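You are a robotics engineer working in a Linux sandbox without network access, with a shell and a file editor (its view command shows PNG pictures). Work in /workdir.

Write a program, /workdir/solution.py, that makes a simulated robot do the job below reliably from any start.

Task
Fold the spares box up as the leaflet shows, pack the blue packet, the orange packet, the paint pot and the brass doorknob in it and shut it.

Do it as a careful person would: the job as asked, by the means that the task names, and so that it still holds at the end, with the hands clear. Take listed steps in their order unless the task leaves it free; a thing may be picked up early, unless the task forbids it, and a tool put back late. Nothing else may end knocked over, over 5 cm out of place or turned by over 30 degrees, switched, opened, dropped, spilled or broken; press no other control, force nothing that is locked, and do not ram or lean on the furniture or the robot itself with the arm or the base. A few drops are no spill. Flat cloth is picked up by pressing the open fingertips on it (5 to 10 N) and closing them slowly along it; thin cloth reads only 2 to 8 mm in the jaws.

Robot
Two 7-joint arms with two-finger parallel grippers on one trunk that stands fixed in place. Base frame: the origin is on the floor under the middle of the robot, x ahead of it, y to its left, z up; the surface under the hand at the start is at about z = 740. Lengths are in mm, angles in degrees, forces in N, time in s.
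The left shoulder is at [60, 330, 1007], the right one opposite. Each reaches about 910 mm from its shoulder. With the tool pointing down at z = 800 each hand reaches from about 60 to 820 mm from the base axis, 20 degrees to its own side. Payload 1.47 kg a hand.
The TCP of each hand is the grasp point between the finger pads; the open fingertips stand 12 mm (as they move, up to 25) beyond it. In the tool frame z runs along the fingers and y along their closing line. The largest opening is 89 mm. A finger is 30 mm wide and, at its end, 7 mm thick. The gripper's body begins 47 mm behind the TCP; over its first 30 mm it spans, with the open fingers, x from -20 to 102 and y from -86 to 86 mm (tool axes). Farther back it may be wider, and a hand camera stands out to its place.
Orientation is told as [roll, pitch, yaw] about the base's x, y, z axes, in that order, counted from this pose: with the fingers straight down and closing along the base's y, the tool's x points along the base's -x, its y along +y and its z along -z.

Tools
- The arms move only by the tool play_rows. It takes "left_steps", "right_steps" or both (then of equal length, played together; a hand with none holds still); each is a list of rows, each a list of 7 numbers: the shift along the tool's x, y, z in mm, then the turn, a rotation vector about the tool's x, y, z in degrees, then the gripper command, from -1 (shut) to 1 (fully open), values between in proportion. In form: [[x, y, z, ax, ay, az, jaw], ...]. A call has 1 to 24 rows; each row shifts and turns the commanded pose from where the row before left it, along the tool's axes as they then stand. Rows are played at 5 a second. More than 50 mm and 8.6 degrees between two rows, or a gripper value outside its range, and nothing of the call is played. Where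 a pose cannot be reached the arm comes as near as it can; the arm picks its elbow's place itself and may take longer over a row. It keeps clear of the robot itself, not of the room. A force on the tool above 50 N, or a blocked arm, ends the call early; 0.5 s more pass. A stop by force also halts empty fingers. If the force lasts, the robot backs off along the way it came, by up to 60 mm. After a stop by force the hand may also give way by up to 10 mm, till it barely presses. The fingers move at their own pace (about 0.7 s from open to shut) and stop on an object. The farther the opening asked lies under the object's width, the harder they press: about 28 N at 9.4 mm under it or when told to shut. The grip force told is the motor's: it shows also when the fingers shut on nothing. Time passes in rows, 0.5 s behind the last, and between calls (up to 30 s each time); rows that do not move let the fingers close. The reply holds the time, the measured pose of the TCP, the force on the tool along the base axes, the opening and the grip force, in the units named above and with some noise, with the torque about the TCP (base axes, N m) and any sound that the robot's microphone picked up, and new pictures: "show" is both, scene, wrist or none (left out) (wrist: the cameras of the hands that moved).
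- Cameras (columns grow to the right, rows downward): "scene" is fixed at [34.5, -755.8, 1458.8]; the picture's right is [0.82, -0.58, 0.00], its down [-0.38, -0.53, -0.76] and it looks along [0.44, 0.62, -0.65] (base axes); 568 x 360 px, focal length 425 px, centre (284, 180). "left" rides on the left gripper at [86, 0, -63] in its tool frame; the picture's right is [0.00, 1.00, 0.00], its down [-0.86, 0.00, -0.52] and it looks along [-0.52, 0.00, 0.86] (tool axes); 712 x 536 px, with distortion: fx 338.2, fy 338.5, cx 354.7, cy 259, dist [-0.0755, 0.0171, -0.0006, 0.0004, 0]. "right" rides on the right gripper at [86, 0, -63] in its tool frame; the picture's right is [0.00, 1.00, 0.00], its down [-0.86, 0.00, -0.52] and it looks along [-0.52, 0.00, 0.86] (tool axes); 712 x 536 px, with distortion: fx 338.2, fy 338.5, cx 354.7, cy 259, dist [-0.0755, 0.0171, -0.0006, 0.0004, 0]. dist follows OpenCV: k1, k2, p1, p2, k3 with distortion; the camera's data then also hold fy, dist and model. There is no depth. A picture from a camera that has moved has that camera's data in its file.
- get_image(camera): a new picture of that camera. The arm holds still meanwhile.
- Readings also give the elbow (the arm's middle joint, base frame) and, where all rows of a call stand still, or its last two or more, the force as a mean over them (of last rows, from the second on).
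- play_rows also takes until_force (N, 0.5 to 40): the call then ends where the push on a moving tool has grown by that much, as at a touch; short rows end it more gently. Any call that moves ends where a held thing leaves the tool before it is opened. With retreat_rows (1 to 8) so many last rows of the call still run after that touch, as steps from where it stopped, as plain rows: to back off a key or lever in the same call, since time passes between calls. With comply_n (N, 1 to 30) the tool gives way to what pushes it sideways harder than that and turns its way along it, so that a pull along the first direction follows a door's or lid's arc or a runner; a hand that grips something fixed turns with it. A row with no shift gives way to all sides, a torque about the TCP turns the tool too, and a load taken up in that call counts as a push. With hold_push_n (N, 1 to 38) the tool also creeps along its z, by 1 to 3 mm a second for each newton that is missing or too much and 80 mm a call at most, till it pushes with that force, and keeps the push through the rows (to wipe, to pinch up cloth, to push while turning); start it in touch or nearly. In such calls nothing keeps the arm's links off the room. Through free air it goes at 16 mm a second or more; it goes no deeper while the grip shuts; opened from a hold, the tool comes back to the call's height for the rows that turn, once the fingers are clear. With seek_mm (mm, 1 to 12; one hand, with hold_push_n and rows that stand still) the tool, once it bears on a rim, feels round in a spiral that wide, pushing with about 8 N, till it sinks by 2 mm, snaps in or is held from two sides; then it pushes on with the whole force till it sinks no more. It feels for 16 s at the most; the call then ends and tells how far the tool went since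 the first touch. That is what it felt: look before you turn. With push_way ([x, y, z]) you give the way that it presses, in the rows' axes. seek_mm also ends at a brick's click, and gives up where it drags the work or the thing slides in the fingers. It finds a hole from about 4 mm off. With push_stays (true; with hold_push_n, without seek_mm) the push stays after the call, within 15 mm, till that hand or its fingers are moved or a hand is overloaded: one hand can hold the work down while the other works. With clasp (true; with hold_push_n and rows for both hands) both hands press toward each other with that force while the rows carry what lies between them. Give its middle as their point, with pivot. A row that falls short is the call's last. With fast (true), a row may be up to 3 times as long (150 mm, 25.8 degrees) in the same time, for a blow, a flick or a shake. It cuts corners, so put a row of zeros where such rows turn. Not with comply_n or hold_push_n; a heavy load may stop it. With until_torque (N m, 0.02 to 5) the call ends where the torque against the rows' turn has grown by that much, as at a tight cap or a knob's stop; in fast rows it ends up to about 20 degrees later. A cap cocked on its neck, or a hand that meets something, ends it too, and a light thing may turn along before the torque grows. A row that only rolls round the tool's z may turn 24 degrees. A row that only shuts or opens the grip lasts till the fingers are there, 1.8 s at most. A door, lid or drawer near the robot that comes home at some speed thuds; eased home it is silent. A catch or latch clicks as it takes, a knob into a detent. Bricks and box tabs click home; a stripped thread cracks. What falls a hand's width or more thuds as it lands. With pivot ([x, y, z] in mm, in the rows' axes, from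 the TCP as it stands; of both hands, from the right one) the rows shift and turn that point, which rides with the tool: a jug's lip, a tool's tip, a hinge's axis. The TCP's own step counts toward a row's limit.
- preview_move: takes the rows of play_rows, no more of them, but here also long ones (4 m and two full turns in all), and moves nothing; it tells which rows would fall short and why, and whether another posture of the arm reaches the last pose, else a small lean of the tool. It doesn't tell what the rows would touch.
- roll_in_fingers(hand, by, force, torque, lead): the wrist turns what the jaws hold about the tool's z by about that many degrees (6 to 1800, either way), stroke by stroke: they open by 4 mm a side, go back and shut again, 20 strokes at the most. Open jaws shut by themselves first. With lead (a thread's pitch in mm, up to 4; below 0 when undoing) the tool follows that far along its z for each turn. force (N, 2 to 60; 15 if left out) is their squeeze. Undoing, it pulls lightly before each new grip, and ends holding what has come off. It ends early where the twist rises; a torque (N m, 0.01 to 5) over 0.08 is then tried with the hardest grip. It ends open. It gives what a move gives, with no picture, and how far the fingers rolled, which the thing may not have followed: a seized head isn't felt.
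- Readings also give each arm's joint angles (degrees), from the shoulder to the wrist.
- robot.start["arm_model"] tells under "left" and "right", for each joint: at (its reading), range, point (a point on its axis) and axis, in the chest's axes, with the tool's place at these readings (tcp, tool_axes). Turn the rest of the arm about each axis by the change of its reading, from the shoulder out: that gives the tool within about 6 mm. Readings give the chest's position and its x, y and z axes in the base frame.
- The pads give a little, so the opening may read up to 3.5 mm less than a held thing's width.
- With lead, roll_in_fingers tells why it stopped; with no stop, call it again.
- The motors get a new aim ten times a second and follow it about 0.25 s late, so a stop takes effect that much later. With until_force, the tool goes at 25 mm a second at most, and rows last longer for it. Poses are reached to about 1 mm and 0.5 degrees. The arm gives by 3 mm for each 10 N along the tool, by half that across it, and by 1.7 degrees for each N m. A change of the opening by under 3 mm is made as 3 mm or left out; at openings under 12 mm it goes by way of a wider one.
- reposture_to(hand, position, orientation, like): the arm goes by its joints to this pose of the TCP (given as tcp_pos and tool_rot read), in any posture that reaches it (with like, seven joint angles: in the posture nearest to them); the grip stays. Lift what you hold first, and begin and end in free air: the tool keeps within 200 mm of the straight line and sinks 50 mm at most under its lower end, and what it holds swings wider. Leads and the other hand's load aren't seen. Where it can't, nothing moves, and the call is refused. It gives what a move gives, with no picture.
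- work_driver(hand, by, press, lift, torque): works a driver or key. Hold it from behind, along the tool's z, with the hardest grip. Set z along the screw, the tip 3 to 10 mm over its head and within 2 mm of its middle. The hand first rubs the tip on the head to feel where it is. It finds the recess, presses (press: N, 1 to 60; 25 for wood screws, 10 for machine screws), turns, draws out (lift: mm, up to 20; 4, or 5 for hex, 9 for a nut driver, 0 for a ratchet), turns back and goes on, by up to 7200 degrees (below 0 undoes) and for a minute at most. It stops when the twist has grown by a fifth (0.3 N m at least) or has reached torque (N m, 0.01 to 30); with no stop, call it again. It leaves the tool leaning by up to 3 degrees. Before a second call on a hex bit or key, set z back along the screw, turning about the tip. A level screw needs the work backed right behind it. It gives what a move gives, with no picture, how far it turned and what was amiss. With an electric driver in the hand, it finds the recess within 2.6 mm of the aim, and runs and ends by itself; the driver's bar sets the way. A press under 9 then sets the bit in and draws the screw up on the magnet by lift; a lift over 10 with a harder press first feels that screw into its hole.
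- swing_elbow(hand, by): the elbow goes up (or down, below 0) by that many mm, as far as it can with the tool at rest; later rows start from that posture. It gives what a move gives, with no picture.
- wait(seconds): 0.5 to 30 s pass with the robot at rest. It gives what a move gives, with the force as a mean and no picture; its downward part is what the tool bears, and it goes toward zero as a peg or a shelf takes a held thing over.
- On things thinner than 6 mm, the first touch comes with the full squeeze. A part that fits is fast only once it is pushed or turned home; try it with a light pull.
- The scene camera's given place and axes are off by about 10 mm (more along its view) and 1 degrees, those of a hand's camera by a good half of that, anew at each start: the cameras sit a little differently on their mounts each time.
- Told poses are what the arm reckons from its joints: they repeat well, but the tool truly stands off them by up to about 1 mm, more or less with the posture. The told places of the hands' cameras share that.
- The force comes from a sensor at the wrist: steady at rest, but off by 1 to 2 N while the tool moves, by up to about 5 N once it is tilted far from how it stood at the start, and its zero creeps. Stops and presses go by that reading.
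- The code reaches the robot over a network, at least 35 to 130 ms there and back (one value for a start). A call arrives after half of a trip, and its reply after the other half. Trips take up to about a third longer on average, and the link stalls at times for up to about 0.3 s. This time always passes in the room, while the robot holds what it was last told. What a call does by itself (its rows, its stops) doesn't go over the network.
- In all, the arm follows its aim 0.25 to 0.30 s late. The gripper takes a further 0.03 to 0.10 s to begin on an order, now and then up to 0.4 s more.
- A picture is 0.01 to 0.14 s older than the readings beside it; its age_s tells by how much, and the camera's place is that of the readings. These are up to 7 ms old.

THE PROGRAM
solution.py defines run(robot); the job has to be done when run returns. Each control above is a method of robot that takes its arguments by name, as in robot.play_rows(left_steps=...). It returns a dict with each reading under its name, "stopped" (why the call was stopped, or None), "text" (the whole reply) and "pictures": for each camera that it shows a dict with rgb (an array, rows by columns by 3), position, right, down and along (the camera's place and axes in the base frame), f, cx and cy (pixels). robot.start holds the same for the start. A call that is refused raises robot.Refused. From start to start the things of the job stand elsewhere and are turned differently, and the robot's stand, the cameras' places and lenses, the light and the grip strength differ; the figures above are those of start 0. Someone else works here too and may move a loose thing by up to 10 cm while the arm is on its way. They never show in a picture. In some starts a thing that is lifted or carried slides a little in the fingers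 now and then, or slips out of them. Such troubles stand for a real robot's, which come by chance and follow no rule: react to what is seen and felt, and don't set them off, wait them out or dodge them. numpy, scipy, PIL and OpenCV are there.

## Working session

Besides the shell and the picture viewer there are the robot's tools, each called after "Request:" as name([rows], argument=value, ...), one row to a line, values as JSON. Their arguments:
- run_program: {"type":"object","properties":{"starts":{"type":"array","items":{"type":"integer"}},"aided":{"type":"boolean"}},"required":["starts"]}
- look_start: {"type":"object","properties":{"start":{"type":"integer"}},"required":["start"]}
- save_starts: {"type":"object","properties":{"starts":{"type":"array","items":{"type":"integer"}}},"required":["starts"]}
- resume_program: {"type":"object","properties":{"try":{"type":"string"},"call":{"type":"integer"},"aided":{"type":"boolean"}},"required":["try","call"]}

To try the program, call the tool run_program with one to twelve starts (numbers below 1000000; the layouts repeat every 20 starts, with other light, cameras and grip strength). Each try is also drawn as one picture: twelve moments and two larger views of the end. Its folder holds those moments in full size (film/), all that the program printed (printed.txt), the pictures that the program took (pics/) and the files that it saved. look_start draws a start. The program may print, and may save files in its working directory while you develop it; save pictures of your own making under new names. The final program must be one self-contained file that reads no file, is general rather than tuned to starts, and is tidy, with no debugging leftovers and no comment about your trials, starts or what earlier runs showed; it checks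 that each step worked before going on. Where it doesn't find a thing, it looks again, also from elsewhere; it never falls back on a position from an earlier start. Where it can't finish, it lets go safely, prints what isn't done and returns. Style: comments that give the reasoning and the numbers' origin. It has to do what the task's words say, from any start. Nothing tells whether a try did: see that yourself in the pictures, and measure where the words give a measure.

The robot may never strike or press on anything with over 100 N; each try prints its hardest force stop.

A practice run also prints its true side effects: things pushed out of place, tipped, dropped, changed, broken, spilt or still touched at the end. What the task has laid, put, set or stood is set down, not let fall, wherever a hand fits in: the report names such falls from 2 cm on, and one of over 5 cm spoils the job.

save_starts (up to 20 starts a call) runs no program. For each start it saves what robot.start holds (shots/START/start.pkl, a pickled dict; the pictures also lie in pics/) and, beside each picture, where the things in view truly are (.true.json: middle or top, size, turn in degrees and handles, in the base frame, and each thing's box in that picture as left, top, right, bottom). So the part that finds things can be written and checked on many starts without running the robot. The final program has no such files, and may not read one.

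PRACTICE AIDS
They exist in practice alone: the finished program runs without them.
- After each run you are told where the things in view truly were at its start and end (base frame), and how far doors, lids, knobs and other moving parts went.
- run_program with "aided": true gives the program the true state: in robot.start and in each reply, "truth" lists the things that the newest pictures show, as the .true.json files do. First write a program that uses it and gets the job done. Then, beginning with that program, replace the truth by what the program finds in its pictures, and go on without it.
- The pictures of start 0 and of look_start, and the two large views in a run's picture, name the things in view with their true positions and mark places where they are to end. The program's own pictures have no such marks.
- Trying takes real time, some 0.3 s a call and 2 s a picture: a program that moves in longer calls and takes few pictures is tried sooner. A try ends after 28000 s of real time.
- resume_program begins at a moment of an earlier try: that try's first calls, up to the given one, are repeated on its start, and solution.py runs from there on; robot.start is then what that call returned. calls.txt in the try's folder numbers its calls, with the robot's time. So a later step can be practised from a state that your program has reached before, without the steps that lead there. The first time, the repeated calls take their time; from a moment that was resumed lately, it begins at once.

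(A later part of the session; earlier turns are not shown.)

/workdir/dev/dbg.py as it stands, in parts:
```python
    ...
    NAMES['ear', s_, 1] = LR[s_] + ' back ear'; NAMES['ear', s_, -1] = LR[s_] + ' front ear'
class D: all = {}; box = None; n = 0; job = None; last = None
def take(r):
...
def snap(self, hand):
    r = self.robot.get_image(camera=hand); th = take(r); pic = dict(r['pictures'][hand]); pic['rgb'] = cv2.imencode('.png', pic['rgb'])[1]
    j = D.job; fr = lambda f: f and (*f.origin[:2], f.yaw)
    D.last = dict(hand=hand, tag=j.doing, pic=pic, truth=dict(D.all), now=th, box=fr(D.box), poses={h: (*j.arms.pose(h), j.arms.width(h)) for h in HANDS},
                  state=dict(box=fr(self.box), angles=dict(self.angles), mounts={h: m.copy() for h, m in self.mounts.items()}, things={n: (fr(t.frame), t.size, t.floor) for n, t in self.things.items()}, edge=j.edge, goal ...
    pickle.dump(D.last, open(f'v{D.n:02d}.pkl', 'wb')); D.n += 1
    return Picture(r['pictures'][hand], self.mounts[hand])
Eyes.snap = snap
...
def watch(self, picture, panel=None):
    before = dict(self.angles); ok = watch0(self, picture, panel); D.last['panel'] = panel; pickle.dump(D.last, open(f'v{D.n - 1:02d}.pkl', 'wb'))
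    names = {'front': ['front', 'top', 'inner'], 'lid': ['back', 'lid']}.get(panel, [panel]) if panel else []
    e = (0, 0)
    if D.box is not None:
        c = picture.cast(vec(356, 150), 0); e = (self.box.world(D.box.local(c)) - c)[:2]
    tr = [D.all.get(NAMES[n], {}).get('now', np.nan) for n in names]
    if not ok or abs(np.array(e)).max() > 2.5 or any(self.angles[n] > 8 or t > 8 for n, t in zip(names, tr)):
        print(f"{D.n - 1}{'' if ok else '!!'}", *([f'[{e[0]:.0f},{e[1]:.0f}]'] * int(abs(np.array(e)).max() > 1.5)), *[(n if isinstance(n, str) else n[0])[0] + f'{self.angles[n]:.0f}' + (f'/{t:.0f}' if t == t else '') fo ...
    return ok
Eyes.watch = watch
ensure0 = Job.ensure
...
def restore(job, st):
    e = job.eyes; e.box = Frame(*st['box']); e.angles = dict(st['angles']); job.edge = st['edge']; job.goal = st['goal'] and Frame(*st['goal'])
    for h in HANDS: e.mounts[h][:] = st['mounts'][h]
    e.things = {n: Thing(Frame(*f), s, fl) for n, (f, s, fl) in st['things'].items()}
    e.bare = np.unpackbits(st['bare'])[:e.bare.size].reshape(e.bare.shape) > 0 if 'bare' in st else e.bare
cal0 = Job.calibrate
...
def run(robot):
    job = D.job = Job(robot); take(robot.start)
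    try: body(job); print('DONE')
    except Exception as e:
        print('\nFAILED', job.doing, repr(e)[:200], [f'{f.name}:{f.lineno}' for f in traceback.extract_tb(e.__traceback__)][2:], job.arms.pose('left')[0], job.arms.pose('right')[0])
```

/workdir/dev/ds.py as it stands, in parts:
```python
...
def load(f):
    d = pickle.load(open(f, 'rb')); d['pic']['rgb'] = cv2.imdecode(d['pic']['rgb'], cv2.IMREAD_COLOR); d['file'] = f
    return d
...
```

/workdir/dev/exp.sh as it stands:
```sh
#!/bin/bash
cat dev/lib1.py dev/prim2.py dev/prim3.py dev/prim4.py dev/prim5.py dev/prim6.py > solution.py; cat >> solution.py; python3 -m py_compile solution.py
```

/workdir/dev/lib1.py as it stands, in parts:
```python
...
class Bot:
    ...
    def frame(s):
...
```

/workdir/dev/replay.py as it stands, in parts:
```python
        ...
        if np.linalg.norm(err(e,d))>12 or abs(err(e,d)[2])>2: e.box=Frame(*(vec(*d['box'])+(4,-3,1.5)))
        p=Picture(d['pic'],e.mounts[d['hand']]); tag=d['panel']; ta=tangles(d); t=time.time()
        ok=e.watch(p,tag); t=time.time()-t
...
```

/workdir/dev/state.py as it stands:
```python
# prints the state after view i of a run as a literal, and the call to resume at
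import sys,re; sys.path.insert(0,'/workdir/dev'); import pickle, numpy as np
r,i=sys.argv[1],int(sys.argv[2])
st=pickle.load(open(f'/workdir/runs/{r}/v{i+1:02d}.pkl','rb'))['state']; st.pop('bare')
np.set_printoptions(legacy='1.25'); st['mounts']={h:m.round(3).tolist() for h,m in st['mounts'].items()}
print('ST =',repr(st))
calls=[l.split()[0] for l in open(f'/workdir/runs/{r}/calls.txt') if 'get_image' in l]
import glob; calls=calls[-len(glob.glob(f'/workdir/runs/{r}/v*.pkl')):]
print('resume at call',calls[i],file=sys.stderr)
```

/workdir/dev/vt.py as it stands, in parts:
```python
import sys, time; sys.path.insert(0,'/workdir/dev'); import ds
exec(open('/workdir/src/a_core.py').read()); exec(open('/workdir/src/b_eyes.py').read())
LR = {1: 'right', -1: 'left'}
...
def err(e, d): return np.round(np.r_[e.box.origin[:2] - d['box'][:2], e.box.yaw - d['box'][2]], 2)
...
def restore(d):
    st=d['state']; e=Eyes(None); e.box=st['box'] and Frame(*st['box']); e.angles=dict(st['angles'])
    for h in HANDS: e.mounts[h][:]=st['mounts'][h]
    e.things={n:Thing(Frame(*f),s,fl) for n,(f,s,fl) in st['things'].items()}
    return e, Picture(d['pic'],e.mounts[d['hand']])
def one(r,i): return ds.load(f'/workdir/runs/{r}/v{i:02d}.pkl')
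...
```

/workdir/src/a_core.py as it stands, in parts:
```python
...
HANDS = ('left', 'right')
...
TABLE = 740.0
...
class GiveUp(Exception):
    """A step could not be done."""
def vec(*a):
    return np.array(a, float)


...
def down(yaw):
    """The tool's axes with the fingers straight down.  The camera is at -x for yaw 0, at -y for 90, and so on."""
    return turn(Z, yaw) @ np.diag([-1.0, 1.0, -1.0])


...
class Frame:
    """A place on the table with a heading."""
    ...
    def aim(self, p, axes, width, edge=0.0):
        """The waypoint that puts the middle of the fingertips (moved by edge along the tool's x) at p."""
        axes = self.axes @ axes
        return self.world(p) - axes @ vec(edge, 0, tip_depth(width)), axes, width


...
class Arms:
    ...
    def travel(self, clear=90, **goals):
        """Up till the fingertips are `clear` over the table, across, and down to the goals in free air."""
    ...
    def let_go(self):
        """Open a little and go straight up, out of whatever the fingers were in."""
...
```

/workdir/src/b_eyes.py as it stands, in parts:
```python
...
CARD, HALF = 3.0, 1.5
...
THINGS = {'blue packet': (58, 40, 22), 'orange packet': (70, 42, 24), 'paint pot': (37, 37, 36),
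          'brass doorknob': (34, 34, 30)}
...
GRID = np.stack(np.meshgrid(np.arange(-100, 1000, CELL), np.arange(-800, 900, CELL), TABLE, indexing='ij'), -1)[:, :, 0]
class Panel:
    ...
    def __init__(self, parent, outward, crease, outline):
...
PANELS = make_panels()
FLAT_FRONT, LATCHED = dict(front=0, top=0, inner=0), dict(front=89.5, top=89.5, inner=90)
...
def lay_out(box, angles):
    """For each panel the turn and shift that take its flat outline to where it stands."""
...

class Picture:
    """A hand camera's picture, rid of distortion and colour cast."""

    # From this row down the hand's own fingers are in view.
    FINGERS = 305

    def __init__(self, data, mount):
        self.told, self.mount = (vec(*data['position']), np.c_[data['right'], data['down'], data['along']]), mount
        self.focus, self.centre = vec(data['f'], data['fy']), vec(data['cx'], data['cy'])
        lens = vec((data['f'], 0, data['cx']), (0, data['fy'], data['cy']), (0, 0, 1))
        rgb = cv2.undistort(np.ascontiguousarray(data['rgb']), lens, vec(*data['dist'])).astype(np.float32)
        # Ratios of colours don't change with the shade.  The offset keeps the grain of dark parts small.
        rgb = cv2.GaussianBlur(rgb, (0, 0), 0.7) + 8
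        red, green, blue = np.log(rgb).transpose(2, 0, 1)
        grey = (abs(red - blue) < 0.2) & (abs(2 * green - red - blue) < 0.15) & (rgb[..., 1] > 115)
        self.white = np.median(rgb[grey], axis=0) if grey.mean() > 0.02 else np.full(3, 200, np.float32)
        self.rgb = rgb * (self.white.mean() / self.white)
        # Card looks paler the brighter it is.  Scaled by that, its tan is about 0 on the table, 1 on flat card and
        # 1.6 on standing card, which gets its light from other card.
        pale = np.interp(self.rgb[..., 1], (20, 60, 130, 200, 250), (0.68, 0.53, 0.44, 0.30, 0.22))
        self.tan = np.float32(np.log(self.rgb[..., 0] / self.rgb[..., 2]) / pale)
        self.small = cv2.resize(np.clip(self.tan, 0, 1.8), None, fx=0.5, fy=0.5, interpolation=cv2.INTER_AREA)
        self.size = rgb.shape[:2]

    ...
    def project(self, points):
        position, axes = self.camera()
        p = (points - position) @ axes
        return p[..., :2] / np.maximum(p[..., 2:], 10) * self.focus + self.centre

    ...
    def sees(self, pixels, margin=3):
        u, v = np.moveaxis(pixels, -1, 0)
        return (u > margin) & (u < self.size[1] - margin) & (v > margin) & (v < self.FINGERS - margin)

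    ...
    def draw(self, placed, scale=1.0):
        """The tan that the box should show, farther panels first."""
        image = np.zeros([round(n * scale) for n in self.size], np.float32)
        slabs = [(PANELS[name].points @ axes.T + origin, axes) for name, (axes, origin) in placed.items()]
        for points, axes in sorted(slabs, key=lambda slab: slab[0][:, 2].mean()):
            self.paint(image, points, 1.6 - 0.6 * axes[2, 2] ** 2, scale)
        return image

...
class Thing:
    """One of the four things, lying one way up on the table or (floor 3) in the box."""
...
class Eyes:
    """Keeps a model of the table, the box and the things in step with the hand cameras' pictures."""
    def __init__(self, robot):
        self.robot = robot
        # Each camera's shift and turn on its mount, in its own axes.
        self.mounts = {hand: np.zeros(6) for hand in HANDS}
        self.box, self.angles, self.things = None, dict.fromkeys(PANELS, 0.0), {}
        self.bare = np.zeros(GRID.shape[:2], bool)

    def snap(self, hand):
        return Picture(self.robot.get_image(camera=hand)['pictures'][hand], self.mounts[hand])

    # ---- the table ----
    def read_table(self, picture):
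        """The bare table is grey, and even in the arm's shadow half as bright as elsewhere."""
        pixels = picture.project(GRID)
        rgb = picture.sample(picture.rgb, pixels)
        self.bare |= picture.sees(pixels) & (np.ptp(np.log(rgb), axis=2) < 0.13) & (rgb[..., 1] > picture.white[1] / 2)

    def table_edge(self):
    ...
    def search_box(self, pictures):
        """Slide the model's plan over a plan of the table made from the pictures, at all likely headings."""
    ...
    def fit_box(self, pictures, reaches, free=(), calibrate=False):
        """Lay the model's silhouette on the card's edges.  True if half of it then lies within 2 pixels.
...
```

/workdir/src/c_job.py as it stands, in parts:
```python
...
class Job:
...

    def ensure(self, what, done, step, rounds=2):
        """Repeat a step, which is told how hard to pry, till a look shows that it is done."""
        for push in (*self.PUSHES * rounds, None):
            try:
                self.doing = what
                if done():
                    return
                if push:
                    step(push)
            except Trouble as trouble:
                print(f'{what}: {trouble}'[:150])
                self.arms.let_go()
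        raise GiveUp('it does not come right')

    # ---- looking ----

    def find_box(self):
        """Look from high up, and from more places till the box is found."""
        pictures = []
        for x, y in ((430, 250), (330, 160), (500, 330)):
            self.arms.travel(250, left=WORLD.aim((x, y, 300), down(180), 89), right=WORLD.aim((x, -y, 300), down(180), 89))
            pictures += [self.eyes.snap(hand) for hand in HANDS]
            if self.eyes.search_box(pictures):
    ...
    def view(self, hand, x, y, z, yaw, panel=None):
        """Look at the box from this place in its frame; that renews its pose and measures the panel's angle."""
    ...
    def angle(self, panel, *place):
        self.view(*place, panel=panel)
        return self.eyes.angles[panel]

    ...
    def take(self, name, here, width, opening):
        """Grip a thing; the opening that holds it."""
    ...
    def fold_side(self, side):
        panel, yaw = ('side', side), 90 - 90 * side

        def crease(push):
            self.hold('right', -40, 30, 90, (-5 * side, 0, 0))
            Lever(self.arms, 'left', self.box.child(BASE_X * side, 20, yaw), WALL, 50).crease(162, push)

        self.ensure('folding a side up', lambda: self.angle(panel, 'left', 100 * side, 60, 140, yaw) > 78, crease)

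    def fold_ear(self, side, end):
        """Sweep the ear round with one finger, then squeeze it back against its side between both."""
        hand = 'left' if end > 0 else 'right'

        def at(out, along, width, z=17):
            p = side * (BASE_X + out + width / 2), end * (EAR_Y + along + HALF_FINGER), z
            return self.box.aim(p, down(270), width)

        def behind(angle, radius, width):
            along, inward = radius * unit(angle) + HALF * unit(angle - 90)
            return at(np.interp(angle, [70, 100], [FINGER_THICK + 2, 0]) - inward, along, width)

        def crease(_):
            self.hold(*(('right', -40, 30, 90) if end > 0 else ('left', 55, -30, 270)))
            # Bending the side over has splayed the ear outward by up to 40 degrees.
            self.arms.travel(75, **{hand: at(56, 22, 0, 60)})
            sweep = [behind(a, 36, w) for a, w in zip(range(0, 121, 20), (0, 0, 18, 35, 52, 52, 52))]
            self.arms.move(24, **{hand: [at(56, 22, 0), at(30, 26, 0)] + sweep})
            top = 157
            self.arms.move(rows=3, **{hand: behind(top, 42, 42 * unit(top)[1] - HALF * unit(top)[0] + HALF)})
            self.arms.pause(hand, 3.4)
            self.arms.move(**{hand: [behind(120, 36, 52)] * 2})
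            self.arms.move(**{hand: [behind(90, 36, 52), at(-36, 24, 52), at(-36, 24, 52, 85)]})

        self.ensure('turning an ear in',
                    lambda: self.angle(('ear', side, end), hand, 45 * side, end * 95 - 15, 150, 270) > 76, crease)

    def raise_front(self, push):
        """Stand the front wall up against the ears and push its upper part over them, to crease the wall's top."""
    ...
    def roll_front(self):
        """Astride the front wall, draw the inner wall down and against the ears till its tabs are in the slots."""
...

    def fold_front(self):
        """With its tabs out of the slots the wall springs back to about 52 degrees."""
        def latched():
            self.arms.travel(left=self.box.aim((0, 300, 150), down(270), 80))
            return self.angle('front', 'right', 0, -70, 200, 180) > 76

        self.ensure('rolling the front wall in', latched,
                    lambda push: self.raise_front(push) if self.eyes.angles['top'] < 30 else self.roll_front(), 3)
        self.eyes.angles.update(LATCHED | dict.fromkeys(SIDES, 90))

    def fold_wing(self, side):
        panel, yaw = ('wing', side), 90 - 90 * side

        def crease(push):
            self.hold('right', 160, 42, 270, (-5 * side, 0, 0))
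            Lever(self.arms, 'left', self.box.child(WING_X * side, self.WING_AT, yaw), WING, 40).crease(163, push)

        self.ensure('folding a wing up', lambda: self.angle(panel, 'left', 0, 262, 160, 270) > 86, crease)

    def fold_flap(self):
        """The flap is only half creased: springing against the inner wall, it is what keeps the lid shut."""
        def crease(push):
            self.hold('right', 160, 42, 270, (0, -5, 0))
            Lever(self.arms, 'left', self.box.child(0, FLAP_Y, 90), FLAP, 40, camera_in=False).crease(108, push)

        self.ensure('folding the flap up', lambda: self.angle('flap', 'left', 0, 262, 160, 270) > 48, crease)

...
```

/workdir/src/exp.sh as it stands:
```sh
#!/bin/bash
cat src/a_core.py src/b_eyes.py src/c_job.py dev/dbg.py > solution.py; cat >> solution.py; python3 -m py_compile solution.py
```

View /workdir/a.png

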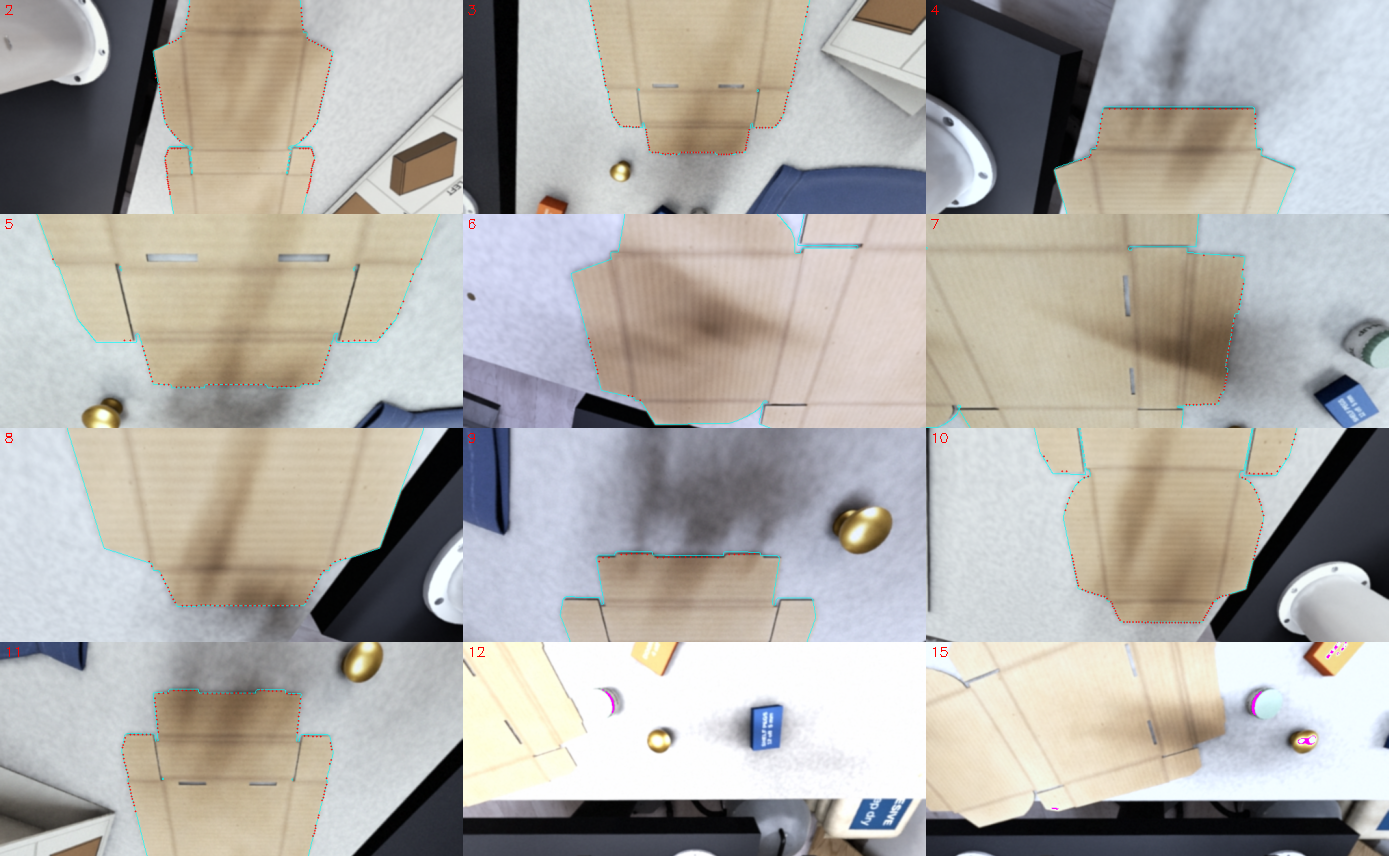

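```bash
cd /workdir && python3 - <<'EOF'
exec(open('/workdir/dev/vt.py').read())
np.set_printoptions(suppress=True, linewidth=220)
for r in ('057_start12','057_start9','057_start7','057_start1'):
    D=ds.run(r)[:18 if r!='057_start12' else 12]; print(r)
    for i,d in enumerate(D):
        if r in('057_start7','057_start1') and i not in (0,1,4,5,6,7,12,13): continue
        p=Picture(d['pic'],np.zeros(6)); raw=d['pic']['rgb'].astype(float)
        box=Frame(*d['box']); ta=dict.fromkeys(PANELS,0.)
        card=p.draw(lay_out(box,ta))>0
        px=p.project(GRID); G=GRID
        m=p.sees(px)&(G[...,0]>400)&(G[...,0]<560)
        uv=px[m].astype(int); ok=~(cv2.dilate(card.astype('u1'),np.ones((41,41)))[uv[:,1],uv[:,0]]>0)
        t=raw[uv[ok,1],uv[ok,0]]; c=raw[:300][cv2.erode(card.astype('u1'),np.ones((31,31)))[:300]>0]
        f=lambda a: (np.percentile(a,75,axis=0).round().astype(int), np.median(np.log((a[:,0]+8)/(a[:,2]+8))).round(2)) if len(a)>50 else None
        print(i,d['hand'][0],'mean',raw.mean((0,1)).round().astype(int),'sat %.2f'%(raw.min(2)>250).mean(),'table',*(f(t) or ''),'card',*(f(c) or ''),'white',p.white.round().astype(int))
EOF
```

```text
057_start12
0 l mean [142 134 132] sat 0.00 table [206 206 214] -0.04 card [202 181 156] 0.27 white [208 207 214]
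1 r mean [146 146 147] sat 0.00 table [207 212 220] -0.04 card [202 187 162] 0.23 white [210 211 217]
2 l mean [144 138 138] sat 0.00 table [217 217 224] -0.03 card [193 172 146] 0.3 white [219 216 223]
3 r mean [142 142 147] sat 0.00 table [178 180 184] -0.03 card [201 188 164] 0.22 white [208 209 215]
4 l mean [146 139 138] sat 0.01 table [224 224 233] -0.03 card [198 175 148] 0.33 white [225 213 209]
5 r mean [170 167 166] sat 0.00 table [159 158 162] 0.0 card [213 198 175] 0.21 white [218 213 218]
6 l mean [155 145 138] sat 0.00 table card [229 210 188] 0.23 white [224 219 201]
7 r mean [153 148 142] sat 0.00 table [197 202 209] -0.04 card [204 191 169] 0.21 white [210 203 202]
8 l mean [153 144 141] sat 0.01 table [222 221 229] -0.03 card [218 199 176] 0.23 white [217 209 209]
9 r mean [154 151 149] sat 0.00 table [150 151 155] -0.01 card [195 177 149] 0.28 white [209 207 196]
10 l mean [149 141 140] sat 0.00 table [218 218 225] -0.03 card [208 189 167] 0.28 white [214 208 212]
11 r mean [148 145 142] sat 0.00 table [169 170 176] -0.04 card [201 185 160] 0.26 white [207 207 211]
057_start9
0 l mean [143 134 129] sat 0.00 table [226 224 227] -0.01 card [214 191 162] 0.28 white [207 204 209]
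1 r mean [169 165 160] sat 0.26 table [255 255 255] 0.0 card [255 241 207] 0.22 white [262 258 261]
2 l mean [139 131 126] sat 0.00 table [220 217 220] 0.0 card [207 182 151] 0.35 white [222 219 221]
3 r mean [168 164 163] sat 0.27 table [254 254 255] -0.01 card [255 235 200] 0.28 white [262 262 262]
4 l mean [128 121 117] sat 0.01 table [197 195 197] 0.0 card [194 170 140] 0.35 white [200 198 201]
5 r mean [199 193 186] sat 0.30 table [255 255 255] 0.0 card [255 243 210] 0.25 white [262 262 262]
6 l mean [135 124 113] sat 0.00 table card [210 188 161] 0.29 white [208 205 208]
7 r mean [179 173 161] sat 0.20 table [255 255 255] 0.0 card [255 254 220] 0.2 white [262 262 238]
8 l mean [151 140 133] sat 0.00 table [236 233 236] 0.0 card [229 205 174] 0.28 white [207 204 208]
9 r mean [183 177 169] sat 0.15 table [247 248 252] -0.02 card [239 214 178] 0.32 white [256 253 256]
10 l mean [153 144 139] sat 0.02 table [247 244 246] 0.0 card [230 205 173] 0.33 white [221 218 221]
11 r mean [167 159 152] sat 0.12 table [251 253 255] -0.02 card [243 220 186] 0.29 white [251 251 255]
12 r mean [163 162 160] sat 0.32 table [255 255 255] 0.0 card [255 255 227] 0.13 white [262 262 262]
13 r mean [180 179 180] sat 0.35 table [255 255 255] 0.0 card [255 247 216] 0.17 white [262 261 262]
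14 r mean [182 179 176] sat 0.36 table [255 255 255] 0.0 card [255 255 232] 0.11 white [262 262 262]
15 r mean [152 145 136] sat 0.12 table [255 255 255] 0.0 card [255 237 205] 0.24 white [259 249 237]
16 r mean [169 168 170] sat 0.33 table [255 255 255] 0.0 card white [259 260 261]
17 r mean [172 165 156] sat 0.24 table [255 255 255] 0.0 card [255 244 205] 0.29 white [262 262 261]
057_start7
0 l mean [141 132 119] sat 0.00 table [205 203 197] 0.04 card [203 178 137] 0.42 white [208 206 199]
1 r mean [147 144 142] sat 0.00 table [226 226 228] -0.01 card [221 198 162] 0.33 white [208 207 209]
4 l mean [144 135 123] sat 0.00 table [196 195 188] 0.04 card [174 147 109] 0.48 white [186 183 176]
5 r mean [158 149 140] sat 0.00 table [219 218 219] 0.0 card [220 199 165] 0.31 white [223 222 224]
6 l mean [142 129 110] sat 0.00 table card [205 184 146] 0.36 white [195 191 184]
7 r mean [148 137 124] sat 0.00 table [222 221 224] -0.01 card [225 203 168] 0.31 white [202 200 201]
12 r mean [137 134 134] sat 0.00 table [230 230 232] -0.01 card [227 206 172] 0.28 white [211 210 213]
13 r mean [123 122 124] sat 0.00 table [197 197 199] -0.0 card [201 182 151] 0.28 white [179 177 179]
057_start1
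0 l mean [167 159 150] sat 0.12 table [253 253 253] 0.01 card [255 247 204] 0.25 white [237 234 231]
1 r mean [131 125 120] sat 0.00 table [197 196 200] -0.01 card [207 188 159] 0.27 white [196 195 198]
4 l mean [163 154 145] sat 0.21 table [255 255 255] 0.0 card [223 194 153] 0.41 white [262 261 261]
5 r mean [158 150 143] sat 0.00 table [185 179 181] 0.01 card [206 186 158] 0.29 white [205 204 207]
6 l mean [162 151 134] sat 0.02 table card [255 243 204] 0.31 white [240 237 221]
7 r mean [121 112 103] sat 0.00 table [176 176 178] -0.01 card [181 164 140] 0.27 white [174 173 176]
12 r mean [115 110 107] sat 0.00 table [193 192 195] -0.02 card [195 177 152] 0.24 white [183 181 185]
13 r mean [134 130 130] sat 0.00 table [192 192 195] -0.01 card [201 183 157] 0.24 white [190 189 192]
```

```bash
cd /workdir && ls shots | tr '\n' ' '; python3 - <<'EOF'
import pickle,glob,numpy as np
for s in sorted(glob.glob('/workdir/shots/*/start.pkl'),key=lambda f:int(f.split('/')[-2])):
    d=pickle.load(open(s,'rb')); o=[]
    for h in ('left','right','scene'):
        a=d['pictures'][h]['rgb'].astype(float); t=a[:300]
        g=t[(np.ptp(t,axis=2)<22)&(t[...,1]>120)]
        o.append(f"{h[0]} mean{a.mean():4.0f} p75 {np.percentile(g[:,1],75):4.0f} sat {(t.min(2)>250).mean():.2f} rb {np.median(np.log(g[:,0]/g[:,2])):+.2f} gm {np.median(np.log(g[:,1]**2/g[:,0]/g[:,2])):+.2f}")
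    print(s.split('/')[-2].rjust(2),' | '.join(o))
EOF
```

```text
0 1 10 11 12 13 14 15 16 17 18 19 2 3 4 5 6 7 8 9  0 l mean 144 p75  199 sat 0.00 rb +0.02 gm +0.01 | r mean 153 p75  216 sat 0.00 rb +0.05 gm +0.00 | s mean 134 p75  194 sat 0.00 rb +0.03 gm +0.00
 1 l mean 162 p75  224 sat 0.00 rb +0.02 gm -0.01 | r mean 134 p75  191 sat 0.00 rb -0.01 gm -0.03 | s mean 151 p75  213 sat 0.00 rb +0.04 gm -0.02
 2 l mean 151 p75  214 sat 0.00 rb -0.00 gm -0.01 | r mean 154 p75  221 sat 0.00 rb -0.05 gm -0.06 | s mean 115 p75  241 sat 0.03 rb -0.01 gm -0.01
 3 l mean 153 p75  212 sat 0.00 rb +0.02 gm -0.00 | r mean 122 p75  209 sat 0.00 rb +0.04 gm -0.01 | s mean 129 p75  202 sat 0.00 rb +0.05 gm -0.03
 4 l mean 164 p75  226 sat 0.00 rb +0.00 gm +0.01 | r mean 147 p75  190 sat 0.00 rb +0.08 gm -0.04 | s mean 142 p75  216 sat 0.00 rb +0.10 gm -0.01
 5 l mean 154 p75  216 sat 0.00 rb -0.05 gm +0.00 | r mean 150 p75  219 sat 0.00 rb -0.05 gm +0.01 | s mean 135 p75  223 sat 0.01 rb -0.02 gm -0.02
 6 l mean 133 p75  196 sat 0.00 rb +0.04 gm -0.02 | r mean 162 p75  232 sat 0.01 rb +0.07 gm -0.03 | s mean 120 p75  217 sat 0.02 rb +0.07 gm -0.03
 7 l mean 131 p75  182 sat 0.00 rb +0.06 gm +0.02 | r mean 146 p75  214 sat 0.00 rb +0.00 gm -0.01 | s mean 150 p75  251 sat 0.10 rb +0.05 gm -0.00
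 8 l mean 155 p75  220 sat 0.00 rb +0.05 gm -0.02 | r mean 151 p75  168 sat 0.00 rb -0.15 gm +0.00 | s mean 144 p75  238 sat 0.05 rb -0.03 gm -0.02
 9 l mean 141 p75  203 sat 0.00 rb +0.00 gm -0.03 | r mean 178 p75  254 sat 0.36 rb -0.02 gm -0.01 | s mean 131 p75  208 sat 0.00 rb -0.01 gm -0.03
10 l mean 168 p75  235 sat 0.00 rb +0.05 gm +0.01 | r mean 132 p75  201 sat 0.00 rb +0.00 gm -0.00 | s mean 129 p75  224 sat 0.02 rb +0.06 gm +0.04
11 l mean 153 p75  215 sat 0.00 rb +0.05 gm -0.02 | r mean 138 p75  198 sat 0.00 rb +0.09 gm -0.03 | s mean 138 p75  220 sat 0.01 rb +0.03 gm -0.01
12 l mean 153 p75  212 sat 0.00 rb -0.03 gm -0.04 | r mean 141 p75  200 sat 0.00 rb -0.05 gm -0.01 | s mean 123 p75  189 sat 0.00 rb +0.02 gm -0.04
13 l mean 156 p75  220 sat 0.00 rb -0.06 gm +0.01 | r mean 142 p75  208 sat 0.00 rb -0.03 gm -0.04 | s mean 127 p75  202 sat 0.00 rb +0.03 gm -0.01
14 l mean 163 p75  234 sat 0.00 rb +0.05 gm -0.02 | r mean 137 p75  200 sat 0.00 rb -0.02 gm +0.02 | s mean 118 p75  238 sat 0.06 rb +0.01 gm -0.01
15 l mean 152 p75  215 sat 0.00 rb -0.03 gm +0.00 | r mean 137 p75  203 sat 0.00 rb -0.02 gm -0.02 | s mean 124 p75  219 sat 0.06 rb -0.08 gm -0.00
16 l mean 161 p75  227 sat 0.00 rb +0.06 gm -0.03 | r mean 159 p75  216 sat 0.00 rb +0.02 gm +0.00 | s mean 138 p75  223 sat 0.01 rb +0.06 gm +0.01
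17 l mean 144 p75  200 sat 0.00 rb -0.01 gm -0.01 | r mean 146 p75  210 sat 0.00 rb -0.09 gm +0.00 | s mean 116 p75  188 sat 0.00 rb -0.03 gm +0.00
18 l mean 153 p75  221 sat 0.00 rb +0.09 gm -0.02 | r mean 145 p75  209 sat 0.00 rb +0.06 gm -0.02 | s mean 140 p75  225 sat 0.01 rb +0.05 gm -0.02
19 l mean 139 p75  202 sat 0.00 rb +0.05 gm -0.01 | r mean 137 p75  206 sat 0.00 rb +0.06 gm -0.01 | s mean 126 p75  195 sat 0.00 rb +0.03 gm -0.02
```

```bash
cd /workdir && python3 - <<'EOF'
p='src/b_eyes.py'; s=open(p).read()
old=s[s.index("    def __init__(self, data, mount):"):s.index("        # Card looks paler the brighter")]
new='''    def __init__(self, data, mount, gains):
        self.told, self.mount = (vec(*data['position']), np.c_[data['right'], data['down'], data['along']]), mount
        self.focus, self.centre = vec(data['f'], data['fy']), vec(data['cx'], data['cy'])
        lens = vec((data['f'], 0, data['cx']), (0, data['fy'], data['cy']), (0, 0, 1))
        rgb = cv2.undistort(np.ascontiguousarray(data['rgb']), lens, vec(*data['dist'])).astype(np.float32)
        rgb = cv2.GaussianBlur(rgb, (0, 0), 0.7)
        # What is burnt out has no cast to take away.  The offset keeps the grain in the colours of dark parts small.
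        self.rgb = rgb * np.float32(gains) ** np.clip((255 - rgb.min(2, keepdims=True)) / 20, 0, 1) + 8
'''
s=s.replace(old,new)
s=s.replace('''class Picture:
    """A hand camera''','''def white_balance(rgb):
    """The gains that make the table grey, from a picture that is mostly table.  A cast is 10 % at most."""
    logs = np.log(rgb[(rgb.min(2) > 100) & (rgb.max(2) < 250)].astype(float))
    casts, cast = logs - logs.mean(1, keepdims=True), np.zeros(3)
    for reach in (0.07, 0.04, 0.03):
        near = abs(casts - cast).max(1) < reach
        cast = np.median(casts[near], axis=0) if near.any() else cast
    return np.exp(-cast)


class Picture:
    """A hand camera''')
s=s.replace('''        self.mounts = {hand: np.zeros(6) for hand in HANDS}
''','''        self.mounts, self.gains = {hand: np.zeros(6) for hand in HANDS}, {}
''')
s=s.replace('''        return Picture(self.robot.get_image(camera=hand)['pictures'][hand], self.mounts[hand])
''','''        data = self.robot.get_image(camera=hand)['pictures'][hand]
        if hand not in self.gains:
            self.gains[hand] = white_balance(data['rgb'][:Picture.FINGERS])
        return Picture(data, self.mounts[hand], self.gains[hand])
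''')
s=s.replace('''        self.bare |= picture.sees(pixels) & (np.ptp(np.log(rgb), axis=2) < 0.13) & (rgb[..., 1] > picture.white[1] / 2)
''','''        grey = picture.sees(pixels) & (np.ptp(np.log(rgb), axis=2) < 0.13)
        self.bare |= grey & (rgb[..., 1] > np.percentile(picture.rgb[..., 1], 90) / 2)
''')
open(p,'w').write(s)
p='dev/vt.py'; s=open(p).read()
s=s.replace("return e, Picture(d['pic'],e.mounts[d['hand']])","return e, pic(d,e)")
s+='''
import os, functools
@functools.lru_cache(None)
def gains_of(folder, hand):
    for i in (0, 1):
        d = ds.load(f'{folder}/v{i:02d}.pkl')
        if d['state'].get('gains', {}).get(hand) is not None: return d['state']['gains'][hand]
        if d['hand'] == hand: return white_balance(d['pic']['rgb'][:305])
    return np.ones(3)
def pic(d, e): return Picture(d['pic'], e.mounts[d['hand']], gains_of(os.path.dirname(d['file']), d['hand']))
'''
open(p,'w').write(s)
EOF
sed -i "s/p=Picture(d\['pic'\],e.mounts\[d\['hand'\]\])/p=pic(d,e)/" dev/replay.py
python3 - <<'EOF'
exec(open('/workdir/dev/vt.py').read())
np.set_printoptions(suppress=True, linewidth=220)
import glob
for r in ['057_start12','057_start9','057_start7','057_start1','052_start0']+[f.split('/')[-1] for f in sorted(glob.glob('/workdir/runs/050*'))]:
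    D=ds.run(r)[:12]
    if len(D)<8: continue
    for h in HANDS:
        o=[]
        for i,d in enumerate(D):
            if d['hand']!=h: continue
            p=pic(d,Eyes(None)); box=Frame(*d['box']); card=(p.draw(lay_out(box,dict.fromkeys(PANELS,0.)))>0).astype('u1')
            c=p.tan[:300][cv2.erode(card,np.ones((31,31)))[:300]>0]; t=p.tan[:300][((cv2.dilate(card,np.ones((81,81)))>0)&(cv2.dilate(card,np.ones((41,41)))==0))[:300]]
            o.append('%.2f,%.2f,%.2f/%.2f'%(*np.percentile(c,(5,50,95)),np.median(t)) if len(c) else '-')
        print(r,h[0],gains_of('/workdir/runs/'+r,h).round(2),' '.join(o))
EOF
```

```text
057_start12 l [1.01 1.01 0.98] 0.82,0.91,0.99/0.00 0.80,0.93,1.00/-0.01 0.83,0.99,1.04/-0.01 0.82,0.92,1.07/0.00 0.79,0.89,1.04/-0.01 0.76,0.93,1.04/-0.00
057_start12 r [1.02 1.   0.97] 0.75,0.86,0.92/-0.04 0.74,0.83,0.98/-0.02 0.74,0.85,1.00/-0.02 0.73,0.81,1.03/0.00 0.80,0.93,1.04/-0.01 0.76,0.89,1.04/-0.02
057_start9 l [1.   1.01 0.99] 0.85,0.94,1.05/-0.00 0.89,1.00,1.07/0.00 0.84,0.94,1.01/-0.01 0.79,0.92,1.04/0.00 0.91,1.00,1.10/0.00 0.94,1.04,1.11/0.01
057_start9 r [1.01 1.01 0.98] 0.90,1.08,1.23/0.00 0.93,1.20,1.30/0.00 0.62,1.16,1.31/0.00 0.61,1.02,1.34/0.01 1.04,1.18,1.24/0.00 0.97,1.12,1.20/-0.01
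057_start7 l [0.98 0.99 1.03] 0.95,1.03,1.11/0.01 1.00,1.11,1.18/-0.02 0.93,1.04,1.10/0.04 0.82,0.94,1.10/0.03 0.90,0.97,1.10/0.03 0.93,1.05,1.13/-0.02
057_start7 r [1. 1. 1.] 0.95,1.08,1.16/0.01 0.87,0.98,1.07/0.01 0.92,1.02,1.12/0.01 0.94,1.03,1.13/0.05 0.85,1.00,1.08/0.02 0.86,1.01,1.09/0.01
057_start1 l [0.99 1.   1.01] 0.74,1.04,1.26/-0.00 0.99,1.17,1.24/-0.00 1.04,1.15,1.23/0.01 0.71,1.11,1.22/-0.00 0.94,1.07,1.17/-0.03 0.88,1.06,1.14/-0.03
057_start1 r [1.   1.01 0.99] 0.81,0.88,0.96/-0.00 0.83,0.94,1.04/0.00 0.80,0.91,1.03/0.00 0.69,0.76,0.99/0.01 0.74,0.88,1.00/0.02 0.72,0.87,1.01/0.00
052_start0 l [0.99 1.   1.  ] 0.94,1.02,1.13/0.01 0.94,1.06,1.12/0.03 0.99,1.10,1.16/0.02 0.91,1.02,1.14/0.02 0.82,0.93,1.06/0.01 0.87,1.01,1.09/0.03
052_start0 r [0.98 1.   1.02] 0.90,0.98,1.08/0.01 0.94,1.13,1.22/0.03 0.79,0.95,1.06/-0.03 0.81,0.92,1.08/-0.01 0.87,1.03,1.09/-0.01 0.90,1.05,1.12/-0.03
```

```bash
cd /workdir && python3 - <<'EOF'
p='src/b_eyes.py'; s=open(p).read()
old=s[s.index("        # Card looks paler the brighter"):s.index("        self.small = ")]
new='''        # Ratios of colours hardly change with the shade, but card looks paler the brighter it is.  Scaled by that, its
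        # tan is about 0 on the table, 1 on flat card and 1.6 on standing card, which gets its light from other card.
        pale = np.interp(self.rgb[..., 1], (20, 60, 130, 200, 250, 263), (0.68, 0.53, 0.44, 0.30, 0.22, 0.17))
        tan = np.log(self.rgb[..., 0] / self.rgb[..., 2]) / pale
        flat = tan[:self.FINGERS][abs(tan[:self.FINGERS] - 0.95) < 0.35]
        self.tan = np.float32(tan / (np.median(flat) if flat.size > 5000 else 1))
'''
s=s.replace(old,new); open(p,'w').write(s)
p='src/c_job.py'; s=open(p).read()
old=s[s.index("    def ensure(self, what"):s.index("    # ---- looking ----")]
new='''    def ensure(self, what, done, step, rounds=2, needed=False):
        """Repeat a step, which is told how hard to pry, till a look shows that it is done.

        One that is needed in any case is made whatever the first look shows."""
        for push in (*self.PUSHES * rounds, None):
            try:
                self.doing = what
                if done() and not needed:
                    return
                if push:
                    needed = False
                    step(push)
            except Trouble as trouble:
                print(f'{what}: {trouble}'[:150])
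                self.arms.let_go()
        raise GiveUp('it does not come right')

'''
s=s.replace(old,new)
s=s.replace("140, yaw) > 78, crease)","140, yaw) > 78, crease,\n                    needed=True)")
s=s.replace("""                    lambda: self.angle(('ear', side, end), hand, 45 * side, end * 95 - 15, 150, 270) > 76, crease)""",
"""                    lambda: self.angle(('ear', side, end), hand, -40 * side, end * 95 - 15, 160, 270) > 76, crease,
                    needed=True)""")
s=s.replace("160, 270) > 86, crease)","160, 270) > 86, crease, needed=True)").replace("160, 270) > 48, crease)","160, 270) > 48, crease, needed=True)")
old=s[s.index("    def fold_front(self):"):s.index("        self.eyes.angles.update(LATCHED")]
new='''    def fold_front(self):
        """With its tabs out of the slots the wall springs back to about 52 degrees."""
        def look():
            self.arms.travel(left=self.box.aim((0, 300, 150), down(270), 80))
            self.view('right', 0, 10, 230, 180, 'front')
            return self.eyes.angles

        def latched():
            angles = look()
            return min(angles[name] for name in LATCHED) > 76

        def roll(push):
            if self.eyes.angles['top'] < 30:
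                self.raise_front(push)
            else:
                self.roll_front()

        self.ensure('rolling the front wall in', latched, roll, 3)
'''
s=s.replace(old,new)
open(p,'w').write(s)

p='dev/dbg.py'; s=open(p).read()
s=s.replace("edge=j.edge,","edge=j.edge, gains=dict(self.gains),")
s=s.replace("    r = self.robot.get_image(camera=hand); th = take(r);","    r = self.robot.get_image(camera=hand); self.gains.setdefault(hand, white_balance(r['pictures'][hand]['rgb'][:305])); th = take(r);")
s=s.replace("return Picture(r['pictures'][hand], self.mounts[hand])","return Picture(r['pictures'][hand], self.mounts[hand], self.gains[hand])")
s=s.replace("    for h in HANDS: e.mounts[h][:] = st['mounts'][h]\n","    for h in HANDS: e.mounts[h][:] = st['mounts'][h]\n    e.gains = {h: vec(*g) for h, g in st.get('gains', {}).items()}\n")
old=s[s.index("    if not ok or abs(np.array(e)).max() > 2.5 or any("):s.index("Eyes.watch = watch")]
new='''    bad = any(abs(self.angles[n] - t) > (7 if t > 70 or t == 0 else 16) for n, t in zip(names, tr)); far = abs(np.array(e)).max()
    if not ok or far > 2.5 or bad or (D.box is None and any(self.angles[n] > 8 for n in names)):
        print(f"{D.n - 1}{'' if ok else '!!'}", *([f'[{e[0]:.0f},{e[1]:.0f}]'] * int(far > 1.5)), *[(n if isinstance(n, str) else n[0])[0] + f'{self.angles[n]:.0f}' + (f'/{t:.0f}' if t == t else '') for n, t in zip(names, tr)], end='; ')
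    if D.help and D.box is not None and (not ok or far > 4.5 or bad):
        self.box = D.box; self.angles.update({n: t for n, t in zip(names, tr) if t == t}); ok = True; print('HELP', end='; ')
    return ok
sight0 = Eyes.sight
def sight(self, picture, name):
    t = sight0(self, picture, name); tr = D.last['now'].get(name)
    if tr:
        c = vec(*tr['centre']); q = picture.project(c)
        if picture.sees(q, 45) and not (t and t.fit > 0.7 and np.linalg.norm((t.frame.origin - c)[:2]) < 6):
            print(f'{D.n - 1}?{name[:3]}', t and (round(t.fit, 2), int(np.linalg.norm((t.frame.origin - c)[:2]))), end='; ')
            if D.help: t = Thing(Frame(*c[:2], tr['turn']), THINGS[name], CARD * (abs(c[2] - TABLE - THINGS[name][2] / 2) > 2), 0.8)
    return t
Eyes.sight = sight
'''
s=s.replace(old,new).replace("last = None","last = None; help = False")
open(p,'w').write(s)
p='dev/state.py'; s=open(p).read()
s=s.replace("print('ST =","st['gains']={h:np.round(g,3).tolist() for h,g in st.get('gains',{}).items()}\nprint('ST =")
open(p,'w').write(s)
EOF
python3 - <<'EOF'
exec(open('/workdir/dev/vt.py').read())
np.set_printoptions(suppress=True, linewidth=220)
print(ds.run('057_start9')[12]['truth']['blue packet'])
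for r in ['057_start12','057_start9','057_start7','057_start1','052_start0']:
    D=ds.run(r)[:12]; e=Eyes(None); P=[pic(d,e) for d in D]
    e.search_box(P[:2]); e.fit_box(P[:2],(16,8))
    print(r,round(e.score,2),e.fit_box(P[2:],(24,12,6,4),calibrate=True), [round(a/b,2) for a,b in e.quality], err(e,D[0]))
EOF
```

```text
{'name': 'blue packet', 'centre': [366.0, -435.0, 751.0], 'size': [58.0, 40.0, 22.0], 'yaw': 6.0, 'tilt': 0, 'foot_top_z': [740.0, 762.0]}
057_start12 0.8 True [0.89, 1.0, 0.99, 1.0, 0.93, 0.98, 0.92, 0.96, 0.83, 1.0] [ 1.51 -0.48  0.28]
057_start9 0.84 True [0.87, 0.99, 0.82, 0.92, 0.92, 0.98, 0.83, 1.0, 0.79, 1.0] [ 0.07 -0.5   0.39]
057_start7 0.82 True [0.87, 1.0, 0.91, 1.0, 0.86, 0.96, 0.94, 1.0, 0.91, 1.0] [-0.69 -0.39 -0.08]
057_start1 0.85 True [0.79, 1.0, 0.59, 1.0, 0.89, 0.96, 0.82, 1.0, 0.67, 1.0] [-0.14 -0.34  0.04]
052_start0 0.84 True [0.66, 0.94, 0.76, 0.97, 0.94, 0.89, 0.74, 0.91, 0.76, 0.9] [ 0.48 -0.4   0.28]
```

```bash
cd /workdir && sed -i "s/tr\['turn'\]/tr['yaw']/" dev/dbg.py && echo "D.help = True" | src/exp.sh
```

```text
(no output)
```

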